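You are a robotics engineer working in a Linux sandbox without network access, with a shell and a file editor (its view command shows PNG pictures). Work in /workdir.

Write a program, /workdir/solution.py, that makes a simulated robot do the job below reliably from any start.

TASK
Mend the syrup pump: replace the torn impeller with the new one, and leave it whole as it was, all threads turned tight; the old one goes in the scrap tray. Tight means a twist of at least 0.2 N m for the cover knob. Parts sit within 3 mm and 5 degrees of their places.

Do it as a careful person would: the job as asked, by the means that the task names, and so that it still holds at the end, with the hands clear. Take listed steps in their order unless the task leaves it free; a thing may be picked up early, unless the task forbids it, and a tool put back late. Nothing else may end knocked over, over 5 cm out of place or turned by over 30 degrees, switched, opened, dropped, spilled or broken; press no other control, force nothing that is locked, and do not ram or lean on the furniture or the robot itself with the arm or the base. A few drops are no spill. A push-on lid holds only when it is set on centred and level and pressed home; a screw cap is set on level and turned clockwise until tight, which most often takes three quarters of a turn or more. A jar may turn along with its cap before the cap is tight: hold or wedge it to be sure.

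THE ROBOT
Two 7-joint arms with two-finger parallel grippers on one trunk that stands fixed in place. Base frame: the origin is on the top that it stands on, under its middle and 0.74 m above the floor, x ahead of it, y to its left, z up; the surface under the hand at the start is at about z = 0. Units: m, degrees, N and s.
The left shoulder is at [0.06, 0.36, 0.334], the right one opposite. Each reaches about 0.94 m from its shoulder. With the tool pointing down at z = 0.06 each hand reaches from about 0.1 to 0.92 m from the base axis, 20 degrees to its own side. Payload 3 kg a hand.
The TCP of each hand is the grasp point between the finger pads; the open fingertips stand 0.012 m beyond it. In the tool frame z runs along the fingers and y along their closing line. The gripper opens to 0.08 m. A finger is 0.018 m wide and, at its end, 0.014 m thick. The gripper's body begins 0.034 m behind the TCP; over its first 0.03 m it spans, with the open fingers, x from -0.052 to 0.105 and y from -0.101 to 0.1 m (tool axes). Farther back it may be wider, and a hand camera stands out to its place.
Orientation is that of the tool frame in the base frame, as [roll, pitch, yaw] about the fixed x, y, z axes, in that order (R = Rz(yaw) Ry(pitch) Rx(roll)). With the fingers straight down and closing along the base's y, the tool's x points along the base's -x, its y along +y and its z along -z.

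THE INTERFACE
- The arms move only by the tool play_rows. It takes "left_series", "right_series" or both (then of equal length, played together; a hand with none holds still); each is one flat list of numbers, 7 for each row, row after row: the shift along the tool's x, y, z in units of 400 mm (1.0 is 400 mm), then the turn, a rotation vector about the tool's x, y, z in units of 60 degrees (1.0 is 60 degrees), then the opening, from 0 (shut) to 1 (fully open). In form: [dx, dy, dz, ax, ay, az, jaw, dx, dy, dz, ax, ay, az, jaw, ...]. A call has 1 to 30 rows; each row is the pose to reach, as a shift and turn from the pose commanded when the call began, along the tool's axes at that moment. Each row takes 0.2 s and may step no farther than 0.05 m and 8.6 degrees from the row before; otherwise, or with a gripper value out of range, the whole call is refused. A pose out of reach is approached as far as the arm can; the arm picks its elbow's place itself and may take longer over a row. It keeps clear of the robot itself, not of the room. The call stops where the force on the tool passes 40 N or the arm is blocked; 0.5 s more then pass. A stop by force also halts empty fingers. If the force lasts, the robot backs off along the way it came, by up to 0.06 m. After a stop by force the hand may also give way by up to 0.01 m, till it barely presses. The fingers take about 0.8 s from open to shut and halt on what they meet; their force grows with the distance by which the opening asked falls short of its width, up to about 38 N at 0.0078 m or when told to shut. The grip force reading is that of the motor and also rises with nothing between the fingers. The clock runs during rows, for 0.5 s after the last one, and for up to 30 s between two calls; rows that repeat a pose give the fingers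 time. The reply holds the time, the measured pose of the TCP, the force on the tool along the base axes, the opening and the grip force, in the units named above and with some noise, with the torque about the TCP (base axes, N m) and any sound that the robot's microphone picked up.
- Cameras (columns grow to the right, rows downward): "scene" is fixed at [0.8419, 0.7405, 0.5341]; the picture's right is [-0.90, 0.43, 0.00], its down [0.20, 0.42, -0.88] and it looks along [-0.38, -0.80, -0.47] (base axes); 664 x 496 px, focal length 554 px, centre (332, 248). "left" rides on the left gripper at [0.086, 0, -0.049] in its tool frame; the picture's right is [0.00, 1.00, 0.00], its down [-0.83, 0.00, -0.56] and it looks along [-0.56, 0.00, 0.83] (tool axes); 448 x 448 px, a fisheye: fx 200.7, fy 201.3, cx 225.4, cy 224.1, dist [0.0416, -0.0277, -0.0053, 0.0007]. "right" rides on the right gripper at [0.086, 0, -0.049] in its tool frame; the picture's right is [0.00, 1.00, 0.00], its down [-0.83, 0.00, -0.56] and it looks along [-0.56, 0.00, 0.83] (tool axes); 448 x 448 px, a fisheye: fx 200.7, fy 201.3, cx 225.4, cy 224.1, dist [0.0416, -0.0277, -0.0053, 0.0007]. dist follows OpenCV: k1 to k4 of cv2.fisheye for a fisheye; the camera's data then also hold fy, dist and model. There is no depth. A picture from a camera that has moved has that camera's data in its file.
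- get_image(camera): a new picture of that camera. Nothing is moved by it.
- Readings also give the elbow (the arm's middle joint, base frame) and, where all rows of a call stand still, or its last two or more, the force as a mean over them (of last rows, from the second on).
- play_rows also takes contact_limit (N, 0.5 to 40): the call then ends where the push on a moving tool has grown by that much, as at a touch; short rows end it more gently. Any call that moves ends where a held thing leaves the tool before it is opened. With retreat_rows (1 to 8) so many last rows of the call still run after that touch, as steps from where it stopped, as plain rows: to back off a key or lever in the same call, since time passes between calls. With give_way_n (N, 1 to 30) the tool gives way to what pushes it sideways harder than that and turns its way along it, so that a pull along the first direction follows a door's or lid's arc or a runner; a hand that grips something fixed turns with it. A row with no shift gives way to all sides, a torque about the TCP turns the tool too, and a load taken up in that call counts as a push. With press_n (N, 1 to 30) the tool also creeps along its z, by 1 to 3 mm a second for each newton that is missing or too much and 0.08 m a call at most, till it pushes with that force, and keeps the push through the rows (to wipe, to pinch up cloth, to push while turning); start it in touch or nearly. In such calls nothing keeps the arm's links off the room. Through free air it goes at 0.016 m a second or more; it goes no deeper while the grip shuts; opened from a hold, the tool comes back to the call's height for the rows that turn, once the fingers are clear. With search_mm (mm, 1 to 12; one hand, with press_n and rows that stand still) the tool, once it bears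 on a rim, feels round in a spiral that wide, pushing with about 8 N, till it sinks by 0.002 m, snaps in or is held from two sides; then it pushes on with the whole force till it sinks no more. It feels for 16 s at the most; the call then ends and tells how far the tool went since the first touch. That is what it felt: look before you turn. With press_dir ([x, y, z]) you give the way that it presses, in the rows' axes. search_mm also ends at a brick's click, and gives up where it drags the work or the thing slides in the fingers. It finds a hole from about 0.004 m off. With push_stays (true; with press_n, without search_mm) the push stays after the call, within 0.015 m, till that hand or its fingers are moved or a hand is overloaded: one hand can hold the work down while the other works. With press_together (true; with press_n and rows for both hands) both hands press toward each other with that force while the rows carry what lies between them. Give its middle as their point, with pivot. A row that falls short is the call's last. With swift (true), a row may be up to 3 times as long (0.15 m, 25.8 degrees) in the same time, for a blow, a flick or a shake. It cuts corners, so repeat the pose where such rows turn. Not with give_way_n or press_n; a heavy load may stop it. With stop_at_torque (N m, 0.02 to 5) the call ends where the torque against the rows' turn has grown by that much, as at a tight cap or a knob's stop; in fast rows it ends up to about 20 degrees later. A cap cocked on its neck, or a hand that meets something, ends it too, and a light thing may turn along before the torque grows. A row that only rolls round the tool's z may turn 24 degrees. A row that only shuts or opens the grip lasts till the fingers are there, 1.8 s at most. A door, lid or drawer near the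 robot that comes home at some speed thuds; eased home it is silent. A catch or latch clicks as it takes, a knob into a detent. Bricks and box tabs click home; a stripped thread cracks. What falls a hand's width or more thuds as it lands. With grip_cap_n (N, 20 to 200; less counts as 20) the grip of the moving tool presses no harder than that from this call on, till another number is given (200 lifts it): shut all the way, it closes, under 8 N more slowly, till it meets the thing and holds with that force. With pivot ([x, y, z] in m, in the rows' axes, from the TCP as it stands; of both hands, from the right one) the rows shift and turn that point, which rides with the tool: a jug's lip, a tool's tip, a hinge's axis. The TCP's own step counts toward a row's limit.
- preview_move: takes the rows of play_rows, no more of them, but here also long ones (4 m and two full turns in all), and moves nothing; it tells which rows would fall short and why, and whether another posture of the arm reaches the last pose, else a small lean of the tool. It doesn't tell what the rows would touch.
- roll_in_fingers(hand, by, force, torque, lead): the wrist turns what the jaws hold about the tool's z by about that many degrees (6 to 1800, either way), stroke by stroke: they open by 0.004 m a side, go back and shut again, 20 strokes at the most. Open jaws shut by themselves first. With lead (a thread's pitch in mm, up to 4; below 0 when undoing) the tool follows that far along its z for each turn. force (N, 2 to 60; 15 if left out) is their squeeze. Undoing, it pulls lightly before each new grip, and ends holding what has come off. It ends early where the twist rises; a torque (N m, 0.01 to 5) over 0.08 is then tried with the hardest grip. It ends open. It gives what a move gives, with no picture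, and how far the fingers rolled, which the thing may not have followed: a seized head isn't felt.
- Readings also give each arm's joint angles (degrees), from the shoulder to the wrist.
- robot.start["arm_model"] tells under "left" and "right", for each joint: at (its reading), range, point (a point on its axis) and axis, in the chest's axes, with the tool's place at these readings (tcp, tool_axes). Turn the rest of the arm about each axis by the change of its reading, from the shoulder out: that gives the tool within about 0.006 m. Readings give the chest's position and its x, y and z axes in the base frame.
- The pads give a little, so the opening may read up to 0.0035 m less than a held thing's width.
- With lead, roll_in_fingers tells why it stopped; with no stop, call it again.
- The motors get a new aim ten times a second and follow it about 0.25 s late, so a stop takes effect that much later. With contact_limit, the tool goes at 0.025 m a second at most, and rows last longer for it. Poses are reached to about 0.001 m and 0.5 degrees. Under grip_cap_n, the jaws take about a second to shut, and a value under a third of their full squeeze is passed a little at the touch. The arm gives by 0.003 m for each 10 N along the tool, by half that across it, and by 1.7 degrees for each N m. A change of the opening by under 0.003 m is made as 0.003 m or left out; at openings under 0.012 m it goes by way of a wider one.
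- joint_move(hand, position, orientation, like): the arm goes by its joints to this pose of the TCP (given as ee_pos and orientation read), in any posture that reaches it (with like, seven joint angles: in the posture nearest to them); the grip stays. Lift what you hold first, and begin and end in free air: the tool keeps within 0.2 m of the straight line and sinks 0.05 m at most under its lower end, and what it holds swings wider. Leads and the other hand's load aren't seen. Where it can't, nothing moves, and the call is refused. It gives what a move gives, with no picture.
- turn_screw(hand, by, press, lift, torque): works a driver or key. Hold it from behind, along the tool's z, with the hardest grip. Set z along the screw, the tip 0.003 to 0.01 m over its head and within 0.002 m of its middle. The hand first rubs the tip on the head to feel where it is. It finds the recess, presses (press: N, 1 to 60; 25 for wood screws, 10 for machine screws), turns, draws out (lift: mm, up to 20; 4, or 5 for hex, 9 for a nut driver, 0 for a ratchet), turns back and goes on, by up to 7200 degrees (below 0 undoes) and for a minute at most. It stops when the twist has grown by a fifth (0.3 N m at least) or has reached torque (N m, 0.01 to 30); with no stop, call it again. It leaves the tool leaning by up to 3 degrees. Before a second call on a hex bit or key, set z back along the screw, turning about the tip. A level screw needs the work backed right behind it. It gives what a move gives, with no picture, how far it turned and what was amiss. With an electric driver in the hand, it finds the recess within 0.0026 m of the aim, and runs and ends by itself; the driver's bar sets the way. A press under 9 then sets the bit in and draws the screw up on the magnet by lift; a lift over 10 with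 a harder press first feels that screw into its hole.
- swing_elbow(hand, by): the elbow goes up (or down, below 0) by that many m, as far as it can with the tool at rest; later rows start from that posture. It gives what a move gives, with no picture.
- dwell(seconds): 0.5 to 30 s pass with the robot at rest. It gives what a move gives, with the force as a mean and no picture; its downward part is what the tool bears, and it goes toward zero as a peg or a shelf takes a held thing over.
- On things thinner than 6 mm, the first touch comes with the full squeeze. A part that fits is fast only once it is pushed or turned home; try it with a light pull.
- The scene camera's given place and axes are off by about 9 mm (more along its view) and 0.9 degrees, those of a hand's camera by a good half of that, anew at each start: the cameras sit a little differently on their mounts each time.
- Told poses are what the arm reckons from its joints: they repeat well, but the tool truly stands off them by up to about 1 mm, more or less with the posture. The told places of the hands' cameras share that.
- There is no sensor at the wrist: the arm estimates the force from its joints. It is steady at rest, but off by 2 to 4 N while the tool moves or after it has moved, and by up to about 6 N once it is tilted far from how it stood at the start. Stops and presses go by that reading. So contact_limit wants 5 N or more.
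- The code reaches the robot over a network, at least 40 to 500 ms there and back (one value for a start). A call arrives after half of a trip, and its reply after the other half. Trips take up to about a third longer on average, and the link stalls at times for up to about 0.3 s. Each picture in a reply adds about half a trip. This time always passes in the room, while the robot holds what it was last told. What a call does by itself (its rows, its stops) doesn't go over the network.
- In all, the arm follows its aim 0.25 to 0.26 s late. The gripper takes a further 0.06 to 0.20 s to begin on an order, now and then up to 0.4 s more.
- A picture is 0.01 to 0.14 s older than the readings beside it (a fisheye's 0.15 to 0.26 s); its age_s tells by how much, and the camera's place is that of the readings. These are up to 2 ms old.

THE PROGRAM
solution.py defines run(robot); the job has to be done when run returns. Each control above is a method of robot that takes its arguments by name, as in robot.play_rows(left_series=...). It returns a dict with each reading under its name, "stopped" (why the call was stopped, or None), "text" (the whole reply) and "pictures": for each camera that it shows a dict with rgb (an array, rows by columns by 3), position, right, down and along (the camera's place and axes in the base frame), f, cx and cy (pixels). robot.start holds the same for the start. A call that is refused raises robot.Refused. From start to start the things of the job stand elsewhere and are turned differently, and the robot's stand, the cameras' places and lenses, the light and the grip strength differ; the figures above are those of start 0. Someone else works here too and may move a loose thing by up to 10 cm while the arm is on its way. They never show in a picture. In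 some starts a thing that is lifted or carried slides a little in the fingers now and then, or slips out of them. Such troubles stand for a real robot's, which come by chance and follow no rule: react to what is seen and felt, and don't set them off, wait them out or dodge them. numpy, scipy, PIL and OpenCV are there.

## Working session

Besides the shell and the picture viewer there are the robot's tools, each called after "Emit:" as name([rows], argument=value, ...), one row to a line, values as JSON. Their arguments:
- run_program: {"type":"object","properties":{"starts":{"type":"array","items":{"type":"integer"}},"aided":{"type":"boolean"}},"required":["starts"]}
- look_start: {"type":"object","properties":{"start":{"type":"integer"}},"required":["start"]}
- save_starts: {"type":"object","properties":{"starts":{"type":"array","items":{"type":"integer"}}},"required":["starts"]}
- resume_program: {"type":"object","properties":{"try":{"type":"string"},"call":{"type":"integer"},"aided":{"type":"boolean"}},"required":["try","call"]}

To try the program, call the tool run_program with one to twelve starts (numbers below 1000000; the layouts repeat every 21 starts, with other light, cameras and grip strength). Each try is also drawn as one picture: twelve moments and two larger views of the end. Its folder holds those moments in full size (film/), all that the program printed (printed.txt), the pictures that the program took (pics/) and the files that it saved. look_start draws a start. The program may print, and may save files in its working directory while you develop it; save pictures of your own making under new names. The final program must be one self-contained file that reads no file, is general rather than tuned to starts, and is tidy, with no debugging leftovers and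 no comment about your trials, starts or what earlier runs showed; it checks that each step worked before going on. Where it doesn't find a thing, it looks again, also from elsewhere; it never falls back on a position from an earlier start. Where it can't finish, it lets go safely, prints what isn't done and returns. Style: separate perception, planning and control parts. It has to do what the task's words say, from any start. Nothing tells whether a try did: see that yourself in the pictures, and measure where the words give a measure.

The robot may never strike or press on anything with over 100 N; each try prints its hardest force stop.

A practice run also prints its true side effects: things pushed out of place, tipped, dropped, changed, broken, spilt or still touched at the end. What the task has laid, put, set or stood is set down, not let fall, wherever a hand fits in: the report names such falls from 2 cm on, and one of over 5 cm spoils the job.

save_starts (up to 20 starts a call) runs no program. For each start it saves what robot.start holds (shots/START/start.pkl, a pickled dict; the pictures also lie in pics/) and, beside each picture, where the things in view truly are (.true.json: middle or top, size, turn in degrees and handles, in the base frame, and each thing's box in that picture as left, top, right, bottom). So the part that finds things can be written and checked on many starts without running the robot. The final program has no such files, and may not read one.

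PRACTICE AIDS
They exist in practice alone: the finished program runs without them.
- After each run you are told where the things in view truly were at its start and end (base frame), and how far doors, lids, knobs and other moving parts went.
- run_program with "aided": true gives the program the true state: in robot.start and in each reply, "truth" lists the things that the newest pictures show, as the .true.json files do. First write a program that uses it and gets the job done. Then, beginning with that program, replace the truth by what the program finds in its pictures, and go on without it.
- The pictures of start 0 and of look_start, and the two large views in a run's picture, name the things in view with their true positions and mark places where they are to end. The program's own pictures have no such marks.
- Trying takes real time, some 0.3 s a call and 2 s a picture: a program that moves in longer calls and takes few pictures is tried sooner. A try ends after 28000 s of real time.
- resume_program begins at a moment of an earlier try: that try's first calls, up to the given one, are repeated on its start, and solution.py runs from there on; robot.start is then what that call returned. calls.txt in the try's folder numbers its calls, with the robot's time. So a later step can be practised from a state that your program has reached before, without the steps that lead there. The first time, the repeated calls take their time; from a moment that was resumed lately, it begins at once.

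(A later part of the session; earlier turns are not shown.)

```bash
cd /workdir && cat src/f_plan.py src/g_arm.py
```

```text
# ---------------------------------------------------------------------------
# Planning. A place of a hand is (x, y, z, yaw, tilt, roll). At yaw 0 its camera
# is on the robot's side, a positive tilt about the jaws' closing line lifts the
# camera, and a roll slants that line.
# ---------------------------------------------------------------------------

FINGERTIP = 0.012
HOVER = 0.04
JAW_PLAY = 0.016
REACH = 0.74
MOST_LEAN = 65
SEARCH_HEIGHT = 0.23
POINTING_DOWN = np.diag([-1.0, 1.0, -1.0])
PALM = Shape([Solid(block((-0.03, 0.03), (-0.103, 0.103), (-0.034, -0.11)), GREY, "bulk"),
              Solid(block((-0.054, 0.107), (-0.028, 0.028), (-0.034, -0.09)), GREY, "bulk"),
              Solid(loft((ring(0.055, sides=12), -0.11), (ring(0.08, sides=12), -0.25)), GREY, "bulk")])
JAW = Shape([Solid(np.vstack([block((-0.01, 0.01), (0, 0.015), (FINGERTIP, -0.007)),
                              block((-0.011, 0.011), (0, 0.028), (-0.024, -0.034))]), GREY, "bulk")])

Grip = collections.namedtuple("Grip", "place opening")


def make_place(point, yaw, tilt=0.0, roll=0.0):
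    return np.r_[point, yaw, tilt, roll]


def hand_pose(place):
    return frame(place[:3], turn("ZXY", (place[3], place[5], 180 + place[4])))


def place_of(pose, near_yaw):
    x, y, z = pose[:3, 1]
    yaw = near_yaw + wrap(math.degrees(math.atan2(-x, y)) - near_yaw)
    roll = math.degrees(math.atan2(z, math.hypot(x, y)))
    along = turn("ZXY", (yaw, roll, 180)).T @ pose[:3, 2]
    return make_place(pose[:3, 3], yaw, math.degrees(math.atan2(along[0], along[2])), roll)


def above(place, height):
    return place + make_place(UP * height, 0)


def behind(place, distance):
    return place - make_place(hand_pose(place)[:3, 2] * distance, 0)


def hold_of(grasp):
    """The hand's place in the frame of the thing that it holds."""
    return place_of(inverse(grasp), 0)


def clamped(grasp):
    """A grasp with the thing's axis square to the closing line, where the jaws force it to be."""
    hold = hold_of(grasp)
    return inverse(hand_pose(make_place(hold[:3], *hold[3:5]))) if abs(hold[5]) < 17 else grasp


def slant(grasp):
    """How far a held thing leans when the hand points straight down."""
    return lean(frame(rotation=POINTING_DOWN) @ grasp)


def outward(side, point):
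    """The level line from an arm's shoulder to a point."""
    return np.array([point[0] - 0.06, point[1] - side * 0.36, 0])


def mid_yaw(side, point):
    """The yaw at which an arm's wrist is in the middle of its range."""
    x, y, _ = outward(side, point)
    return math.degrees(math.atan2(y, x)) - side * 45


def reachable_yaws(side, point, yaw, period, margin=150):
    middle = mid_yaw(side, point)
    return np.arange(yaw + period * math.ceil((middle - margin - yaw) / period), middle + margin, period)


def strain(side, place):
    """How far a place takes the wrist from its ease. Fingers that point back at the shoulder bend it most."""
    backward = max(0, -hand_pose(place)[:3, 2] @ unit(outward(side, place)))
    return 0.1 * abs(place[3] - mid_yaw(side, place)) + math.hypot(*place[4:]) + 40 * backward


class Surroundings:
    """What a hand has to keep clear of: the things, the board and the leaflet that leans back behind it."""

    def __init__(self, scene, *skipped):
        self.points = np.vstack([apply(t.pose, t.kind.shape.skin) for t in scene.others(scene.board, *skipped)])
        self.floor = scene.board.pose[2, 3]
        self.back = scene.board.pose[:3, 1] * -np.sign(scene.board.pose[0, 1])
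        self.edge = scene.board.pose[:3, 3] @ self.back + 0.18

    def room(self, place, opening):
        """The least distance of the hand from anything, at a place and on the way to it and from it."""
        tool = hand_pose(place)
        near = self.points[np.linalg.norm(self.points[:, :2] - place[:2], axis=1) < 0.25]
        shifts = (0 * UP, 0.025 * UP, -0.5 * HOVER * tool[:3, 2], -HOVER * tool[:3, 2])
        local = np.vstack([apply(inverse(tool), near - shift) for shift in shifts] + [UP])
        corners = apply(tool, PALM.corners)
        return min(PALM.distance(local).min(),
                   *(JAW.distance(apply(inverse(f), local)).min() for f in finger_frames(opening)),
                   2 * (corners[:, 2].min() - self.floor),
                   0.87 * (self.edge + 0.53 * corners[:, 2] - corners @ self.back).min())

    def clearing(self, pose):
        """How far a spot lies from the leaflet and from all that is higher than the rails."""
        points = self.points[self.points[:, 2] > self.floor + RAIL_TOP + 0.0005]
        return min(np.linalg.norm(points[:, :2] - pose[:2, 3], axis=1).min(), self.edge - pose[:3, 3] @ self.back)

    def choose(self, arm, grips, least_room, cost):
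        """Of the grips with room and within reach, the one of least cost(grip, room) and strain."""
        rooms = [self.room(*grip) for grip in grips]
        ranked = sorted((cost(grip, room) + strain(arm.side, grip.place), k)
                        for k, (grip, room) in enumerate(zip(grips, rooms)) if room > least_room)
        return next((grips[k] for _, k in ranked if arm.reaches(grips[k].place)), None)

    def roomiest(self, arm, grips, least_room):
        return self.choose(arm, grips, least_room, lambda grip, room: -1e4 * min(room, 0.015))

    def best_for_righting(self, arm, thing, grips):
        """The grip from which the hand can stand a thing most upright."""
        def cost(grip, _):
            return 10 * min(lean(footing(thing.kind, inverse(hand_pose(grip.place)) @ thing.pose)), 75)

        return self.choose(arm, grips, 0.003, cost)


def footing(kind, grasp):
    """A held thing's pose when it is set down at the origin, as upright as the hand can lean for it."""
    held = POINTING_DOWN @ grasp[:3, :3]
    axis = unit(np.cross(held[:, 2], UP))
    for angle in np.linspace(min(slant(grasp), MOST_LEAN), 0, 40):
        pose = kind.lying(nudge(np.r_[0, 0, 0, axis * angle])[:3, :3] @ held)
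        if apply(pose @ inverse(grasp), PALM.corners)[:, 2].min() > 0.007:
            break
    return turned(pose, -heading(pose))


def axial_grips(scene, thing, height, yaws, tilts, lift, opening):
    """Grips with level jaws at a height along a thing's axis, or as low as the fingertips can go."""
    x, y, z = apply(thing.pose, (0, 0, height))
    floor = min(scene.board.pose[2, 3], apply(thing.pose, thing.kind.shape.corners)[:, 2].min())
    grips = []
    for tilt in tilts:
        tip, corner = FINGERTIP * math.cos(math.radians(tilt)), 0.009 * abs(math.sin(math.radians(tilt)))
        level = max(z + corner / 2, floor + tip + corner + 0.0005) + lift
        grips += [Grip(make_place((x, y, level), yaw, tilt), opening) for yaw in yaws]
    return grips


def square_grip(arm, scene, thing, around, lift):
    """The grip from straight above, with the jaws on two faces that do not squash.

    What stands on its head is taken by its foot, which leaves the head free for the other hand.
    """
    kind, facing = thing.kind, heading(thing.pose)
    yaws = reachable_yaws(arm.side, thing.pose[:3, 3], facing, kind.period)
    if thing.soft_turn is not None:
        yaws = yaws[abs(wrap(yaws - facing - thing.soft_turn, 180)) > 30]
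    grips = axial_grips(scene, thing, 0.003 if thing.inverted else kind.grip_height, yaws, [0], lift, thing.opening)
    return around.roomiest(arm, grips, -math.inf if thing.fitted else 0.004)


def righting_grip(arm, scene, thing, around, lift):
    """A grip across a toppled thing's axis, from which the hand can stand it up again."""
    x, y, _ = thing.pose[:3, 2]
    yaws = reachable_yaws(arm.side, thing.pose[:3, 3], math.degrees(math.atan2(y, x)), 180, 140)
    height = thing.kind.grip_height - 0.003 * (not thing.kind.flat)
    grips = axial_grips(scene, thing, height, yaws, range(-24, 45, 4), lift, thing.opening)
    return around.best_for_righting(arm, thing, grips)


def flange_grip(arm, scene, thing, around, lift):
    """A grip on a flat part's flange: across its width from either face, or pinching its rim."""
    holds = [Grip(behind(make_place((0, 0, 0.004), yaw, face + tilt), 0.007 + lift / 3), PLATE.opening)
             for yaw in (0, 180) for face in (0, 180) for tilt in range(-20, 21, 10)]
    for yaw in range(0, 360, 15):
        rim = FLANGE[np.argmax(FLANGE @ turn("z", yaw)[:2, 0])]
        holds += [Grip(behind(make_place((*rim, 0.004), yaw, 90, roll), 0.002 + lift / 3), 0.028) for roll in (-90, 90)]
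    middle, grips = mid_yaw(arm.side, thing.pose[:3, 3]), []
    for hold, opening in holds:
        tool = thing.pose @ hand_pose(hold)
        place = place_of(tool, middle)
        lowest = min(apply(tool @ f, JAW.corners)[:, 2].min() for f in finger_frames(opening))
        if abs(place[3] - middle) < 140 and math.hypot(*place[4:]) < 55 and lowest > around.floor:
            grips.append(Grip(place, opening))
    return around.best_for_righting(arm, thing, grips)


def any_grip(arm, scene, thing, around, lift):
    """A grip that will do to bring a thing into the open."""
    kind = thing.kind
    heights = (0.026, 0.012) if thing.toppled and not kind.flat else (kind.grip_height,)
    yaws = reachable_yaws(arm.side, thing.pose[:3, 3], heading(thing.pose), 180 if kind is PLATE else 15, 140)
    opening = thing.opening if thing.toppled else kind.width + 0.007
    grips = [grip for height in heights
             for grip in axial_grips(scene, thing, height, yaws, range(-20, 41, 10), lift, opening)]
    return around.roomiest(arm, grips, 0)


def plan_grip(arm, scene, thing):
    """How the hand takes a thing: in the best way that has room, if need be less deeply."""
    if thing.toppled and thing.kind.flat:
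        by_boss = thing.kind is COVER and lean(thing.pose) < 100
        ways = (righting_grip, flange_grip, any_grip) if by_boss else (flange_grip,)
    else:
        ways = (righting_grip if thing.toppled and not thing.inverted else square_grip, any_grip)
    around = Surroundings(scene, thing)
    grips = (way(arm, scene, thing, around, lift) for way in ways for lift in (0, 0.0035, 0.007))
    return next(filter(None, grips), None)


def parking_place(side):
    return make_place((0.46, side * 0.42, 0.33), 0)


def offering_place(side):
    """Where a hand holds its load out to the other one."""
    return make_place((0.52, 0, 0.33), -90 * side, -87)


def plan_handover(side, thing):
    """The grip from its top by which a hand takes a thing that is held out to it."""
    point, yaw = UP * (thing.kind.grip_height + 0.002), -90 * side
    places = [place_of(thing.pose @ hand_pose(make_place(point, spin)), yaw) for spin in range(0, 360, 15)]
    return Grip(min(places, key=lambda place: abs(place[3] - yaw) + abs(place[5])), thing.opening)


def place_near(target, grasp, period, yaw):
    """The hand's place with a held thing at a target, which is turned by whole periods to suit a yaw."""
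    change = yaw - place_of(target @ inverse(grasp), yaw)[3]
    return place_of(turned(target, change - wrap(change, period)) @ inverse(grasp), yaw)


def plan_release(arm, around, target, period, least_room=-math.inf):
    """The best of those places."""
    first = place_of(target @ inverse(arm.grasp), 0)
    yaws = reachable_yaws(arm.side, first, first[3], period, 150 if math.hypot(*first[4:]) < 10 else 135)
    grips = [Grip(place_near(target, arm.grasp, period, yaw), arm.width + JAW_PLAY) for yaw in yaws]
    grip = around.roomiest(arm, grips, least_room)
    return grip and grip.place


def plan_rest(arm, scene, avoided):
    """A spot to lay the load down, and the hand's place there.

    Flat parts go on the rails, small ones near the pump, and what is held askew where there is most room.
    """
    kind, board, around = arm.load.kind, scene.board.pose, Surroundings(scene, arm.load)
    rails = [scene.rails.pose @ upright(x, y, RAIL_TOP) for x, y in RAIL_PLACES]
    wish = rails[0][:2, 3] if kind.flat else scene.pump.pose[:2, 3] + (-0.07, arm.side * 0.15)
    spots = [board @ upright(x, y, 0) for x in np.arange(-0.3, 0.301, 0.02) for y in np.arange(-0.12, 0.121, 0.02)]
    spots = [spot for spot in spots if min(gap(spot, r) for r in rails) > 0.07 + kind.radius]
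    spots.sort(key=lambda spot: np.linalg.norm(spot[:2, 3] - wish))
    on_rails = kind.flat and slant(arm.grasp) < 20
    if on_rails:
        spots = (rails[::-1] if kind is COVER else rails) + spots
    elif slant(arm.grasp) >= 20:
        spots.sort(key=lambda spot: (arm.side * (spot - board)[1, 3] < 0, -min(around.clearing(spot), 0.14)))
    lying = footing(kind, arm.grasp)
    for spot in spots:
        if (np.linalg.norm(outward(arm.side, spot[:3, 3])) < REACH and all(gap(spot, a) > 0.04 for a in avoided)
                and around.clearing(spot) > max(kind.radius + 0.008, 0.04)):
            place = plan_release(arm, around, spot @ lying, 180 if on_rails else 30, 0.01)
            if place is not None:
                return spot, place
    return None, None


def plan_search(side, scene, last):
    """Parts of the board to search, beginning around a last known pose, each with three places to look from."""
    areas = [scene.board.pose @ upright(x, y, 0) for x in (-0.3, -0.1, 0.1, 0.3) for y in (-0.09, 0.09)]
    for area in [last] + sorted(areas, key=lambda area: gap(area, last)):
        x, y = area[:2, 3]
        point = (np.clip(x, 0.42, 0.66), side * np.clip(side * y, -0.12, 0.42), SEARCH_HEIGHT)
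        yield x, y, [make_place(point, mid_yaw(side, point) + offset) for offset in (-110, 0, 110)]


def cruising_height(scene, load, grasp):
    """How high the hand has to travel for itself and its load to clear everything."""
    top = max(apply(t.pose, t.kind.shape.corners)[:, 2].max() for t in scene.others(load))
    hang = apply(grasp, load.kind.shape.corners)[:, 2].max() if load else 0
    return top + max(hang, FINGERTIP) + 0.014
# ---------------------------------------------------------------------------
# Control
# ---------------------------------------------------------------------------

FULL_GRIP = 200
STIFFNESS = 2200.0
SINKING_PACE = 0.014
DOWNWARD_POSTURE = [0, -25, 0, 145, 0, 60, 0]
SIDEWAYS_POSTURE = [15, 5, 0, 135, 100, 80, -140]


class Trouble(Exception):
    """A step did not work out."""


class Cramped(Trouble):
    """A hand cannot get at a thing."""


class Missing(Exception):
    """A thing is nowhere to be seen."""


class Arm:
    """One arm with its gripper and camera. aim is the commanded pose and tool the measured one."""

    def __init__(self, robot, name):
        self.robot, self.name, self.side = robot, name, 1 if name == "left" else -1
        self.load, self.grasp, self.held_width, self.beyond_reach = None, None, 0.0, []
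        self.read(robot.start)
        self.aim, self.opening = self.tool, self.width
        self.yaw = place_of(self.tool, mid_yaw(self.side, self.tool[:3, 3]))[3]
        picture = robot.start["pictures"][name]
        axes = Rotation.from_matrix(np.c_[picture["right"], picture["down"], picture["along"]]).as_matrix()
        self.mount = inverse(self.tool) @ frame(picture["position"], axes)

    def read(self, reply):
        self.tool = frame(reply[self.name + "_ee_pos"], turn("xyz", reply[self.name + "_orientation"]))
        self.force = np.array(reply[self.name + "_wrist_force"])
        self.width = reply[self.name + "_gripper_width"]

    @property
    def place(self):
        return place_of(self.tool, self.yaw)

    def is_at(self, place, within):
        return (abs(self.place - place) < within).all()

    def series(self, steps):
        """The robot's rows for steps of (shift, rotation vector) from the aim."""
        rows = [(*np.divide(step[:3], 0.4), *np.divide(step[3:], 60), min(self.opening / 0.08, 1)) for step in steps]
        return {self.name + "_series": np.ravel(rows).tolist()}

    def steps_to(self, places):
        return [step_of(inverse(self.aim) @ hand_pose(place)) for place in places]

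    def reaches(self, place):
        """Whether the arm can get to a place. It can to any near one with the fingers pointing down."""
        if math.hypot(*place[4:]) < 10 and np.linalg.norm(outward(self.side, place)) < REACH:
            return True
        if any((abs(place - other) < (0.06, 0.06, math.inf, 30, 10, 10)).all() for other in self.beyond_reach):
            return False
        way = [*np.linspace(self.place, above(place, 0.17 - place[2]), 7)[1:], place]
        return "fall short" not in self.robot.preview_move(**self.series(self.steps_to(way)))["text"]

    def play(self, steps, **options):
        """Plays steps. Tells whether they all ran."""
        reply = self.robot.play_rows(**self.series(steps), **options)
        return self.follow(reply, None if "press_n" in options else self.aim @ nudge(steps[-1]))

    def follow(self, reply, aim):
        """Takes in the reply to a move and checks that the load is still held. Tells whether the move ran through."""
        self.read(reply)
        self.aim = self.tool if aim is None or reply["stopped"] or "out of reach" in reply["text"] else aim
        self.yaw = place_of(self.aim, mid_yaw(self.side, self.tool[:3, 3]))[3]
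        if self.load:
            self.load.pose = self.tool @ self.grasp
            if self.width < 0.45 * self.held_width or "left the tool" in (reply["stopped"] or ""):
                thing, self.load = self.load, None
                thing.lost, thing.soft_turn = True, None
                raise Trouble(f"the {thing.name} slipped out of the fingers")
        return not reply["stopped"]

    def move(self, *places, pace=0.035, **options):
        """Goes through places in straight lines, pausing at each. Tells whether it got to the last."""
        if np.linalg.norm(self.tool[:3, 3] - self.aim[:3, 3]) > 0.0012:
            self.aim = self.tool
        last, path = place_of(self.aim, self.yaw), []
        for place in places:
            change = place - last
            count = math.ceil(max(np.linalg.norm(change[:3]) / pace, -change[2] / SINKING_PACE,
                                  abs(change[3:]).sum() / 7.9, 1e-6))
            path += [last + change * min(k / count, 1) for k in range(1, count + 2)]
            last = path[-1]
        for start in range(0, len(path), 22):
            steps = self.steps_to(path[start:start + 22])
            count = math.ceil(max(np.linalg.norm(steps[0][:3]) / 0.04, np.linalg.norm(steps[0][3:]) / 8))
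            if not self.play(([steps[0] * k / count for k in range(1, count)] + steps)[:30], **options):
                return False
        return True

    def travel(self, place, height):
        """Goes up to a height, across and down to a place, all through free air."""
        for _ in range(3):
            way = [above(end, height - end[2]) for end in (self.place, place) if end[2] < height - 0.002]
            if self.is_at(place, (0.012, 0.012, math.inf, 12, 12, 12)):
                way = []
            if not self.move(*way, place, pace=0.02 if self.load else 0.035):
                raise Trouble(f"the {self.name} hand was stopped on its way")
            if self.is_at(place, (0.002, 0.002, 0.002, 2, 2, 2)):
                return
            if np.linalg.norm(self.force) > 12:
                raise Trouble(f"the {self.name} hand met something on its way")
        self.beyond_reach.append(place)
        raise Trouble(f"the {self.name} hand could not reach its place")

    def swing(self, place, posture):
        """Goes to a place high in free air by its joints, in about the given posture."""
        pose = hand_pose(place)
        orientation = Rotation.from_matrix(pose[:3, :3]).as_euler("xyz", degrees=True)
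        reply = self.robot.joint_move(hand=self.name, position=place[:3].tolist(), orientation=orientation.tolist(),
                                      like=posture)
        if not self.follow(reply, pose):
            raise Trouble(f"the {self.name} hand was stopped on its way")

    def shift(self, shift, pace, **options):
        """Shifts the aim along the tool's axes, which also works while the hand is in touch."""
        count = math.ceil(np.linalg.norm(shift) / pace)
        return self.play([np.r_[shift * min(k / count, 1), 0, 0, 0] for k in range(1, count + 2)], **options)

    def rise(self, height, pace=0.01, **options):
        return self.shift(self.aim[:3, :3].T @ UP * height, pace, **options)

    def let_go(self):
        """Opens the jaws a little and draws them back along the fingers."""
        self.open(self.width + JAW_PLAY)
        self.shift(-HOVER * UP, 0.02)

    def roll(self, degrees, rise=0.0, **options):
        """Turns the upright hand anticlockwise, seen from above."""
        count = math.ceil(abs(degrees) / 23)
        return self.play([np.array([0, 0, -rise, 0, 0, -degrees]) * k / count for k in range(1, count + 1)], **options)

    def ease(self):
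        """Takes back what the hand still presses with."""
        if self.force[2] > 5:
            self.rise((self.force[2] - 2) / STIFFNESS)

    def shut(self, force=FULL_GRIP):
        self.opening = 0.0
        self.play([np.zeros(6)], grip_cap_n=force)

    def open(self, opening):
        self.load, self.opening = None, opening
        self.play([np.zeros(6)])

    def take(self, thing):
        """Notes that the shut fingers hold a thing. Across its axis they level and centre it between them."""
        grasp = clamped(inverse(self.tool) @ thing.pose)
        if abs(grasp[1, 2]) < 0.01:
            grasp[1, 3] = 0
        self.load, self.grasp, self.held_width, thing.fitted = thing, grasp, self.width, False
        if self.squashing:
            thing.soft_turn = hold_of(grasp)[3]

    @property
    def squashing(self):
        """Whether the jaws press a rubber hub out of round."""
        return self.load.kind.soft and self.width < self.load.kind.width - 0.002

    @property
    def holds_squarely(self):
        """Whether the load sits in the fingers as it has to for being fitted."""
        kind = self.load.kind
        if kind.soft and (self.squashing or abs(wrap(hold_of(self.grasp)[3], kind.period)) > 9):
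            return False
        offset = np.linalg.norm(apply(self.grasp, (0, 0, kind.grip_height)))
        return self.spans(kind) and slant(self.grasp) < 4 and offset < 0.0035

    def spans(self, kind):
        """Whether the shut jaws stand as far apart as they should on a thing."""
        return -0.0055 < self.width - kind.width < 0.004

    def look(self):
        picture = self.robot.get_image(camera=self.name)["pictures"][self.name]
        return View(picture, self.tool, self.width, self.mount)
```

```bash
cd /workdir && cat src/h_job.py
```

```text
# ---------------------------------------------------------------------------
# The job
# ---------------------------------------------------------------------------

ATTEMPTS = 10
TIGHTENING_GRIP = 26
LOOKOUTS = ((0.58, 0.02), (0.58, 0.22), (0.48, -0.08), (0.66, 0.12))


class Job:
    def __init__(self, robot):
        self.scene = Scene()
        self.left, self.right = Arm(robot, "left"), Arm(robot, "right")
        self.to_do = []

    # Getting about and looking

    def other(self, arm):
        return self.left if arm is self.right else self.right

    def travel(self, arm, place):
        height = cruising_height(self.scene, arm.load, arm.grasp) if self.scene.pump.pose is not None else 0.25
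        arm.travel(place, height)

    def park(self, arm):
        place = parking_place(arm.side)
        if not arm.is_at(place, (0.01, 0.01, 0.05, 5, 5, 5)):
            self.travel(arm, place)

    def look_from(self, arm, place):
        self.travel(arm, place)
        return arm.look()

    def survey(self, arm):
        """Finds the pump, its board and what stands on it, and how the arm's camera sits on its mount."""
        scene = self.scene
        for x, y in LOOKOUTS:
            arm.opening = 0.08
            overview = self.look_from(arm, make_place((x, arm.side * y, 0.3), 0, 15))
            sighting = find_standing(overview, scene, scene.pump)
            if not sighting:
                continue
            yaw = 90 if scene.pump.pose is None else heading(scene.pump.pose)
            scene.set_pump(upright(*sighting.pose[:2, 3], BOARD_TOP, yaw + wrap(heading(sighting.pose) - yaw, 180)))
            board = find_board(overview, scene)
            if board is None:
                continue
            scene.board.pose = board
            calibrate([overview], scene, coarse((TEAL, GREY), 12, 8, 4), False)
            arm.mount, arm.opening = overview.mount, 0.044
            x, y = scene.pump.pose[:2, 3]
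            views = [overview] + [self.look_from(arm, make_place((x + ahead, y, 0.18), -arm.side * yaw, tilt))
                                  for ahead, yaw, tilt in ((0.02, 0, 20), (0, 180, 0), (0, 90, 0))]
            calibrate(views, scene, coarse((TEAL, GREY), 16, 10, 6, 4), False)
            if calibrate(views, scene, FINE) > 0.65:
                arm.mount = overview.mount
                scene.rails.pose = find_rails(overview, scene)
                for thing in (scene.tray, scene.new):
                    sighting = find_standing(overview, scene, thing)
                    if sighting:
                        scene.note(thing, sighting.pose)
                return
        raise Missing("the pump was not found")

    def search(self, arm, thing):
        """Looks for a thing from several sides: around its last place, then all over the board."""
        if not arm.load:
            arm.opening = 0.08
        for x, y, places in plan_search(arm.side, self.scene, arm.tool if thing.pose is None else thing.pose):
            sighting = find_lost([self.look_from(arm, place) for place in places], self.scene, thing, x, y)
            if sighting:
                self.scene.note(thing, sighting.pose)
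                return
        raise Missing(f"the {thing.name} was not found")

    def confirm(self, arm, thing, view):
        """Finds a thing in a picture, or else searches for it. Tells whether it was seen where expected."""
        scene = self.scene
        if thing.fitted and not self.confirm(arm, scene.pump, view):
            return False
        sighting = (find_on_seat if thing.fitted else find_near)(view, scene, thing)
        if not sighting:
            self.search(arm, thing)
            return False
        moved = gap(thing.pose, sighting.pose)
        scene.note(thing, sighting.pose)
        return moved < 0.01

    def grip_for(self, arm, thing):
        grip = plan_grip(arm, self.scene, thing)
        if grip is None:
            raise Cramped(f"the {arm.name} hand cannot get at the {thing.name}")
        return grip

    def observe(self, arm, thing):
        """Hovers over a thing and measures its pose from close by."""
        if thing.lost or thing.pose is None:
            self.search(arm, thing)
        for _ in range(3):
            place, arm.opening = self.grip_for(arm, thing)
            if self.confirm(arm, thing, self.look_from(arm, behind(place, HOVER))):
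                return

    def inspect_seat(self, arm, thing):
        """Looks at a thing on the pump, and gives how far it stands over its seat."""
        self.observe(arm, thing)
        if not thing.fitted:
            raise Trouble(f"the {thing.name} is not on its seat")
        return thing.pose[2, 3] - self.scene.seat(thing)[2, 3]

    # Taking things

    def grip(self, arm, thing, grip, force=FULL_GRIP):
        """Brings the open hand to a thing and shuts it."""
        place, arm.opening = grip
        self.travel(arm, behind(place, HOVER))
        if not arm.move(behind(place, 0.012), place, pace=0.008, contact_limit=14):
            if apply(inverse(arm.tool), place[:3])[2] > 0.0025:
                raise Trouble(f"the fingers met something on the way to the {thing.name}")
            arm.rise(0.001)
        self.shut_on(arm, thing, force)

    def shut_on(self, arm, thing, force=FULL_GRIP):
        arm.shut(force)
        if not (arm.spans(thing.kind) if thing.fitted else arm.width > 0.005):
            raise Trouble(f"the fingers did not get hold of the {thing.name}")

    def fetch(self, arm, thing):
        """Takes a thing up, from the pump or from wherever it lies."""
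        scene = self.scene
        self.observe(arm, thing)
        grip = self.grip_for(arm, thing)
        lift = 0.045 if thing.fitted and thing.kind is not KNOB else 0.014
        if thing.fitted and thing.kind is KNOB:
            self.unscrew(arm, thing, grip.place)
        else:
            if thing.fitted and thing is scene.old:
                scene.new.seat = turned(thing.seat, heading(thing.pose) - heading(scene.seat(thing)))
            self.grip(arm, thing, grip)
        arm.take(thing)
        if not arm.rise(lift, pace=0.004):
            raise Trouble(f"the {thing.name} did not come up")

    def unscrew(self, arm, knob, place):
        """Undoes a knob stroke by stroke till it follows a light pull."""
        yaws = reachable_yaws(arm.side, place, place[3], 60, 158)
        span = yaws[-1] - yaws[0]
        self.grip(arm, knob, Grip(make_place(place[:3], yaws[0]), KNOB.opening))
        for _ in range(math.ceil(9 * 360 / span)):
            arm.roll(span, PITCH * span / 360)
            height = arm.tool[2, 3]
            arm.rise(0.003)
            if arm.tool[2, 3] - height > 0.0018:
                knob.pose = upright(*knob.pose[:2, 3], arm.tool[2, 3] - KNOB.grip_height, arm.place[3])
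                return
            arm.rise(-0.003)
            arm.open(KNOB.opening)
            arm.roll(-span)
            self.shut_on(arm, knob)
        raise Trouble(f"the {knob.name} does not come off")

    # Putting things down

    def check_grasp(self, arm, view):
        """Measures how the load sits in the fingers. Tells whether the picture showed that."""
        sighting = not arm.squashing and find_in_hand(view, self.scene, arm.load, arm.grasp)
        if sighting:
            arm.grasp, arm.load.pose = clamped(inverse(view.tool) @ sighting.pose), sighting.pose
        return bool(sighting)

    def release_place(self, arm, target, period):
        place = plan_release(arm, Surroundings(self.scene, arm.load), target, period)
        if place is None:
            raise Trouble(f"the place of the {arm.load.name} is out of reach")
        return place

    def lower(self, arm, place):
        """Lowers the load till it bears, and gives how far the hand then is over the place."""
        arm.move(above(place, -0.003), pace=0.0025, contact_limit=9)
        arm.ease()
        return arm.tool[2, 3] - place[2]

    def lay_down(self, arm, thing):
        """Sets the load down on the board."""
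        kind, avoided = thing.kind, []
        if slant(arm.grasp) > 150 and hold_of(arm.grasp)[2] < 0.008:
            self.turn_over(arm, thing)
            return
        for _ in range(3):
            spot, place = plan_rest(arm, self.scene, avoided)
            if spot is None:
                break
            self.check_grasp(arm, self.look_from(arm, above(place, 0.02)))
            period = 180 if arm.holds_squarely and kind.flat else 1
            place = place_near(spot @ footing(kind, arm.grasp), arm.grasp, period, place[3])
            self.travel(arm, above(place, 0.012))
            if self.lower(arm, place) < 0.01:
                arm.let_go()
                thing.pose = upright(*thing.pose[:2, 3], spot[2, 3], heading(thing.pose))
                return
            avoided.append(spot)
        raise Trouble(f"there is no place to lay the {thing.name} down")

    def turn_over(self, giver, thing):
        """Holds an upside-down load out to the other hand, which lays it down the right way up."""
        taker = self.other(giver)
        self.park(giver)
        try:
            giver.swing(offering_place(giver.side), SIDEWAYS_POSTURE)
            grip = plan_handover(taker.side, thing)
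            taker.swing(behind(grip.place, 2 * HOVER), SIDEWAYS_POSTURE)
            taker.move(behind(grip.place, HOVER))
            self.grip(taker, thing, grip)
            taker.take(thing)
        finally:
            freed = giver if taker.load else taker
            freed.let_go()
            for arm in (freed, self.other(freed)):
                arm.swing(parking_place(arm.side), DOWNWARD_POSTURE)
        self.finish(taker)

    def scrap(self, arm, thing):
        """Sets the load down in the scrap tray."""
        scene, lying = self.scene, thing.kind.lying(POINTING_DOWN @ arm.grasp[:3, :3])
        if scene.tray.pose is None:
            self.search(arm, scene.tray)
        for attempt in range(4):
            place = self.release_place(arm, raised(scene.tray.pose, TRAY_FLOOR) @ lying, 30)
            if self.confirm(arm, scene.tray, self.look_from(arm, above(place, 0.05))) or attempt > 1:
                place = place_near(raised(scene.tray.pose, TRAY_FLOOR) @ lying, arm.grasp, 1, place[3])
                self.travel(arm, above(place, 0.03))
                if self.lower(arm, place) < 0.012:
                    arm.let_go()
                    return
        raise Trouble("the torn impeller could not be set into the tray")

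    # Fitting things to the pump

    def line_up(self, arm, thing, clearance, choose):
        """Holds the load squarely right over its seat, and gives the hand's place with it seated.

        choose(yaw) gives that place: the best one without a yaw, else the one nearest to it.
        """
        hidden = 0
        for attempt in range(8):
            if not arm.holds_squarely or hidden == 1:
                self.lay_down(arm, thing)
                self.fetch(arm, thing)
                if not arm.holds_squarely:
                    continue
            place = choose(None)
            view = self.look_from(arm, above(place, clearance))
            if not self.confirm(arm, self.scene.pump, view) and attempt < 5:
                continue
            hidden = 0 if self.check_grasp(arm, view) else hidden + 1
            better = choose(place[3])
            if (arm.holds_squarely and hidden != 1 and np.linalg.norm(better[:3] - place[:3]) < 0.002
                    and abs(better[3:] - place[3:]).max() < 3):
                self.travel(arm, above(better, clearance - 0.004))
                return better
        raise Trouble(f"the {thing.name} could not be lined up")

    def seated_place(self, arm, yaw):
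        """The hand's place with the load on its seat, turned as the seat demands."""
        seat, period = self.scene.seat(arm.load), arm.load.kind.period
        return self.release_place(arm, seat, period) if yaw is None else place_near(seat, arm.grasp, period, yaw)

    def let_go_on_seat(self, arm, thing):
        """Releases the load on the pump, and gives how far it is then seen over its seat."""
        thing.fitted = True
        arm.let_go()
        return self.inspect_seat(arm, thing)

    def slide_on(self, arm, thing):
        """Lowers the plate or the cover over both studs."""
        clearance = STUD_TOP - thing.seat[2, 3] + 0.009
        for _ in range(3):
            place = self.line_up(arm, thing, clearance, functools.partial(self.seated_place, arm))
            if self.lower(arm, place) < 0.005:
                if self.let_go_on_seat(arm, thing) > 0.0025:
                    raise Trouble(f"the {thing.name} does not lie flat")
                return
            arm.rise(clearance, pace=0.005)
        self.lay_down(arm, thing)
        raise Trouble(f"the {thing.name} does not go over the studs")

    def press_in(self, arm, thing):
        """Sets the new impeller on its shaft and presses it home."""
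        place = self.line_up(arm, thing, 0.044, functools.partial(self.seated_place, arm))
        missing = self.lower(arm, place)
        for force in (30, 35):
            arm.rise(-missing - 0.016, pace=max((missing + 0.016) / 27.5, 0.0012), contact_limit=force)
            arm.ease()
            missing = arm.tool[2, 3] - place[2]
            if missing < 0.001:
                break
        if missing > 0.006:
            arm.rise(0.045, pace=0.004)
            self.lay_down(arm, thing)
            raise Trouble("the new impeller does not go onto the shaft")
        if self.let_go_on_seat(arm, thing) > 0.0012:
            raise Trouble("the new impeller is not home")

    def screw_on(self, arm, knob):
        """Starts a knob on its stud, runs it down and tightens it."""
        def wound_back(_):
            seat = self.scene.seat(knob)[:3, 3]
            place = make_place(seat, mid_yaw(arm.side, seat) + 150)
            place[:3] -= hand_pose(place)[:3, :3] @ arm.grasp[:3, 3]
            return place

        seated = self.line_up(arm, knob, STUD_TOP - knob.seat[2, 3] + 0.009, wound_back)
        if self.lower(arm, above(seated, 0.006)) > 0.003:
            arm.rise(0.015)
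            raise Trouble(f"the {knob.name} missed its stud")
        arm.roll(-300, press_n=5)
        height = arm.tool[2, 3]
        arm.ease()
        arm.rise(0.004)
        if arm.tool[2, 3] - height > 0.002:
            raise Trouble(f"the {knob.name} did not take the thread")
        knob.fitted = True
        arm.open(KNOB.opening)
        arm.move(make_place((*seated[:2], height), arm.place[3]))
        while height > seated[2] + 0.0012:
            arm.roll(300)
            self.shut_on(arm, knob, TIGHTENING_GRIP)
            arm.roll(-300, -PITCH * 300 / 360)
            arm.open(KNOB.opening)
            height -= PITCH * 300 / 360
        knob.pose = self.scene.seat(knob)
        arm.rise(HOVER, pace=0.02)
        self.tighten(arm, knob)

    def tighten(self, arm, knob):
        """Turns a knob with a measured grip till it is seen to stay behind the fingers."""
        before = None
        for _ in range(10):
            rise = self.inspect_seat(arm, knob)
            yaw = heading(knob.pose)
            if before is not None and abs(wrap(yaw - before, 60)) < 10:
                if rise > 0.002:
                    raise Trouble(f"the {knob.name} jams before it is down")
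                return
            point = apply(knob.pose, (0, 0, KNOB.grip_height))
            place = make_place(point, reachable_yaws(arm.side, point, yaw, 60, 158)[-1])
            self.grip(arm, knob, Grip(place, KNOB.opening), TIGHTENING_GRIP)
            arm.roll(-210, -min(rise, PITCH / 2))
            arm.let_go()
            before = yaw
        raise Trouble(f"the {knob.name} does not get tight")

    # The whole job

    def transfer(self, arm, thing, deliver):
        """Fetches a thing and delivers it, beginning again when something goes wrong.

        What the hand cannot get at, the other one takes up and lays in the open.
        """
        helper = None
        for _ in range(ATTEMPTS):
            worker = helper or arm
            try:
                self.finish(self.other(worker))
                if not worker.load:
                    self.fetch(worker, thing)
                if not helper:
                    deliver(arm, thing)
                    return
                helper = None
            except Trouble as trouble:
                print(f"Setback: {trouble}.")
                self.back_off(worker, thing)
                helper = self.other(arm) if isinstance(trouble, Cramped) and not helper else None
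        raise Trouble(f"the {thing.name} could not be handled")

    def back_off(self, arm, thing):
        """Frees the hand after a setback. A loose thing is then looked for afresh."""
        with contextlib.suppress(Trouble):
            if not arm.load:
                thing.lost = not thing.fitted
                arm.open(max(arm.width + 0.006, thing.opening))
            arm.rise(0.03)

    def mend(self):
        scene, left, right = self.scene, self.left, self.right
        shell = scene.knobs + [scene.cover, scene.plate]
        steps = [(right, thing, self.lay_down, f"taking off the {thing.name}") for thing in shell]
        steps += [(left, scene.old, self.scrap, "scrapping the torn impeller"),
                  (left, scene.new, self.press_in, "fitting the new impeller")]
        steps += [(right, thing, self.screw_on if thing.kind is KNOB else self.slide_on,
                   f"putting back the {thing.name}") for thing in shell[::-1]]
        self.to_do = [words for *_, words in steps]
        for arm in (left, right):
            self.park(self.other(arm))
            self.survey(arm)
        for arm, thing, deliver, words in steps:
            self.transfer(arm, thing, deliver)
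            self.to_do.remove(words)

    def finish(self, arm):
        """Sets down whatever a hand still holds and takes it away."""
        if arm.load:
            self.lay_down(arm, arm.load)
        elif arm.opening == 0:
            arm.open(0.08)
        self.park(arm)


def run(robot):
    job = Job(robot)
    for step in (job.mend, functools.partial(job.finish, job.right), functools.partial(job.finish, job.left)):
        try:
            step()
        except (Trouble, Missing, robot.Refused) as trouble:
            print(f"Stopped: {trouble}.")
    print("Not done: " + ", ".join(job.to_do) + "." if job.to_do else "The pump is mended.")
```

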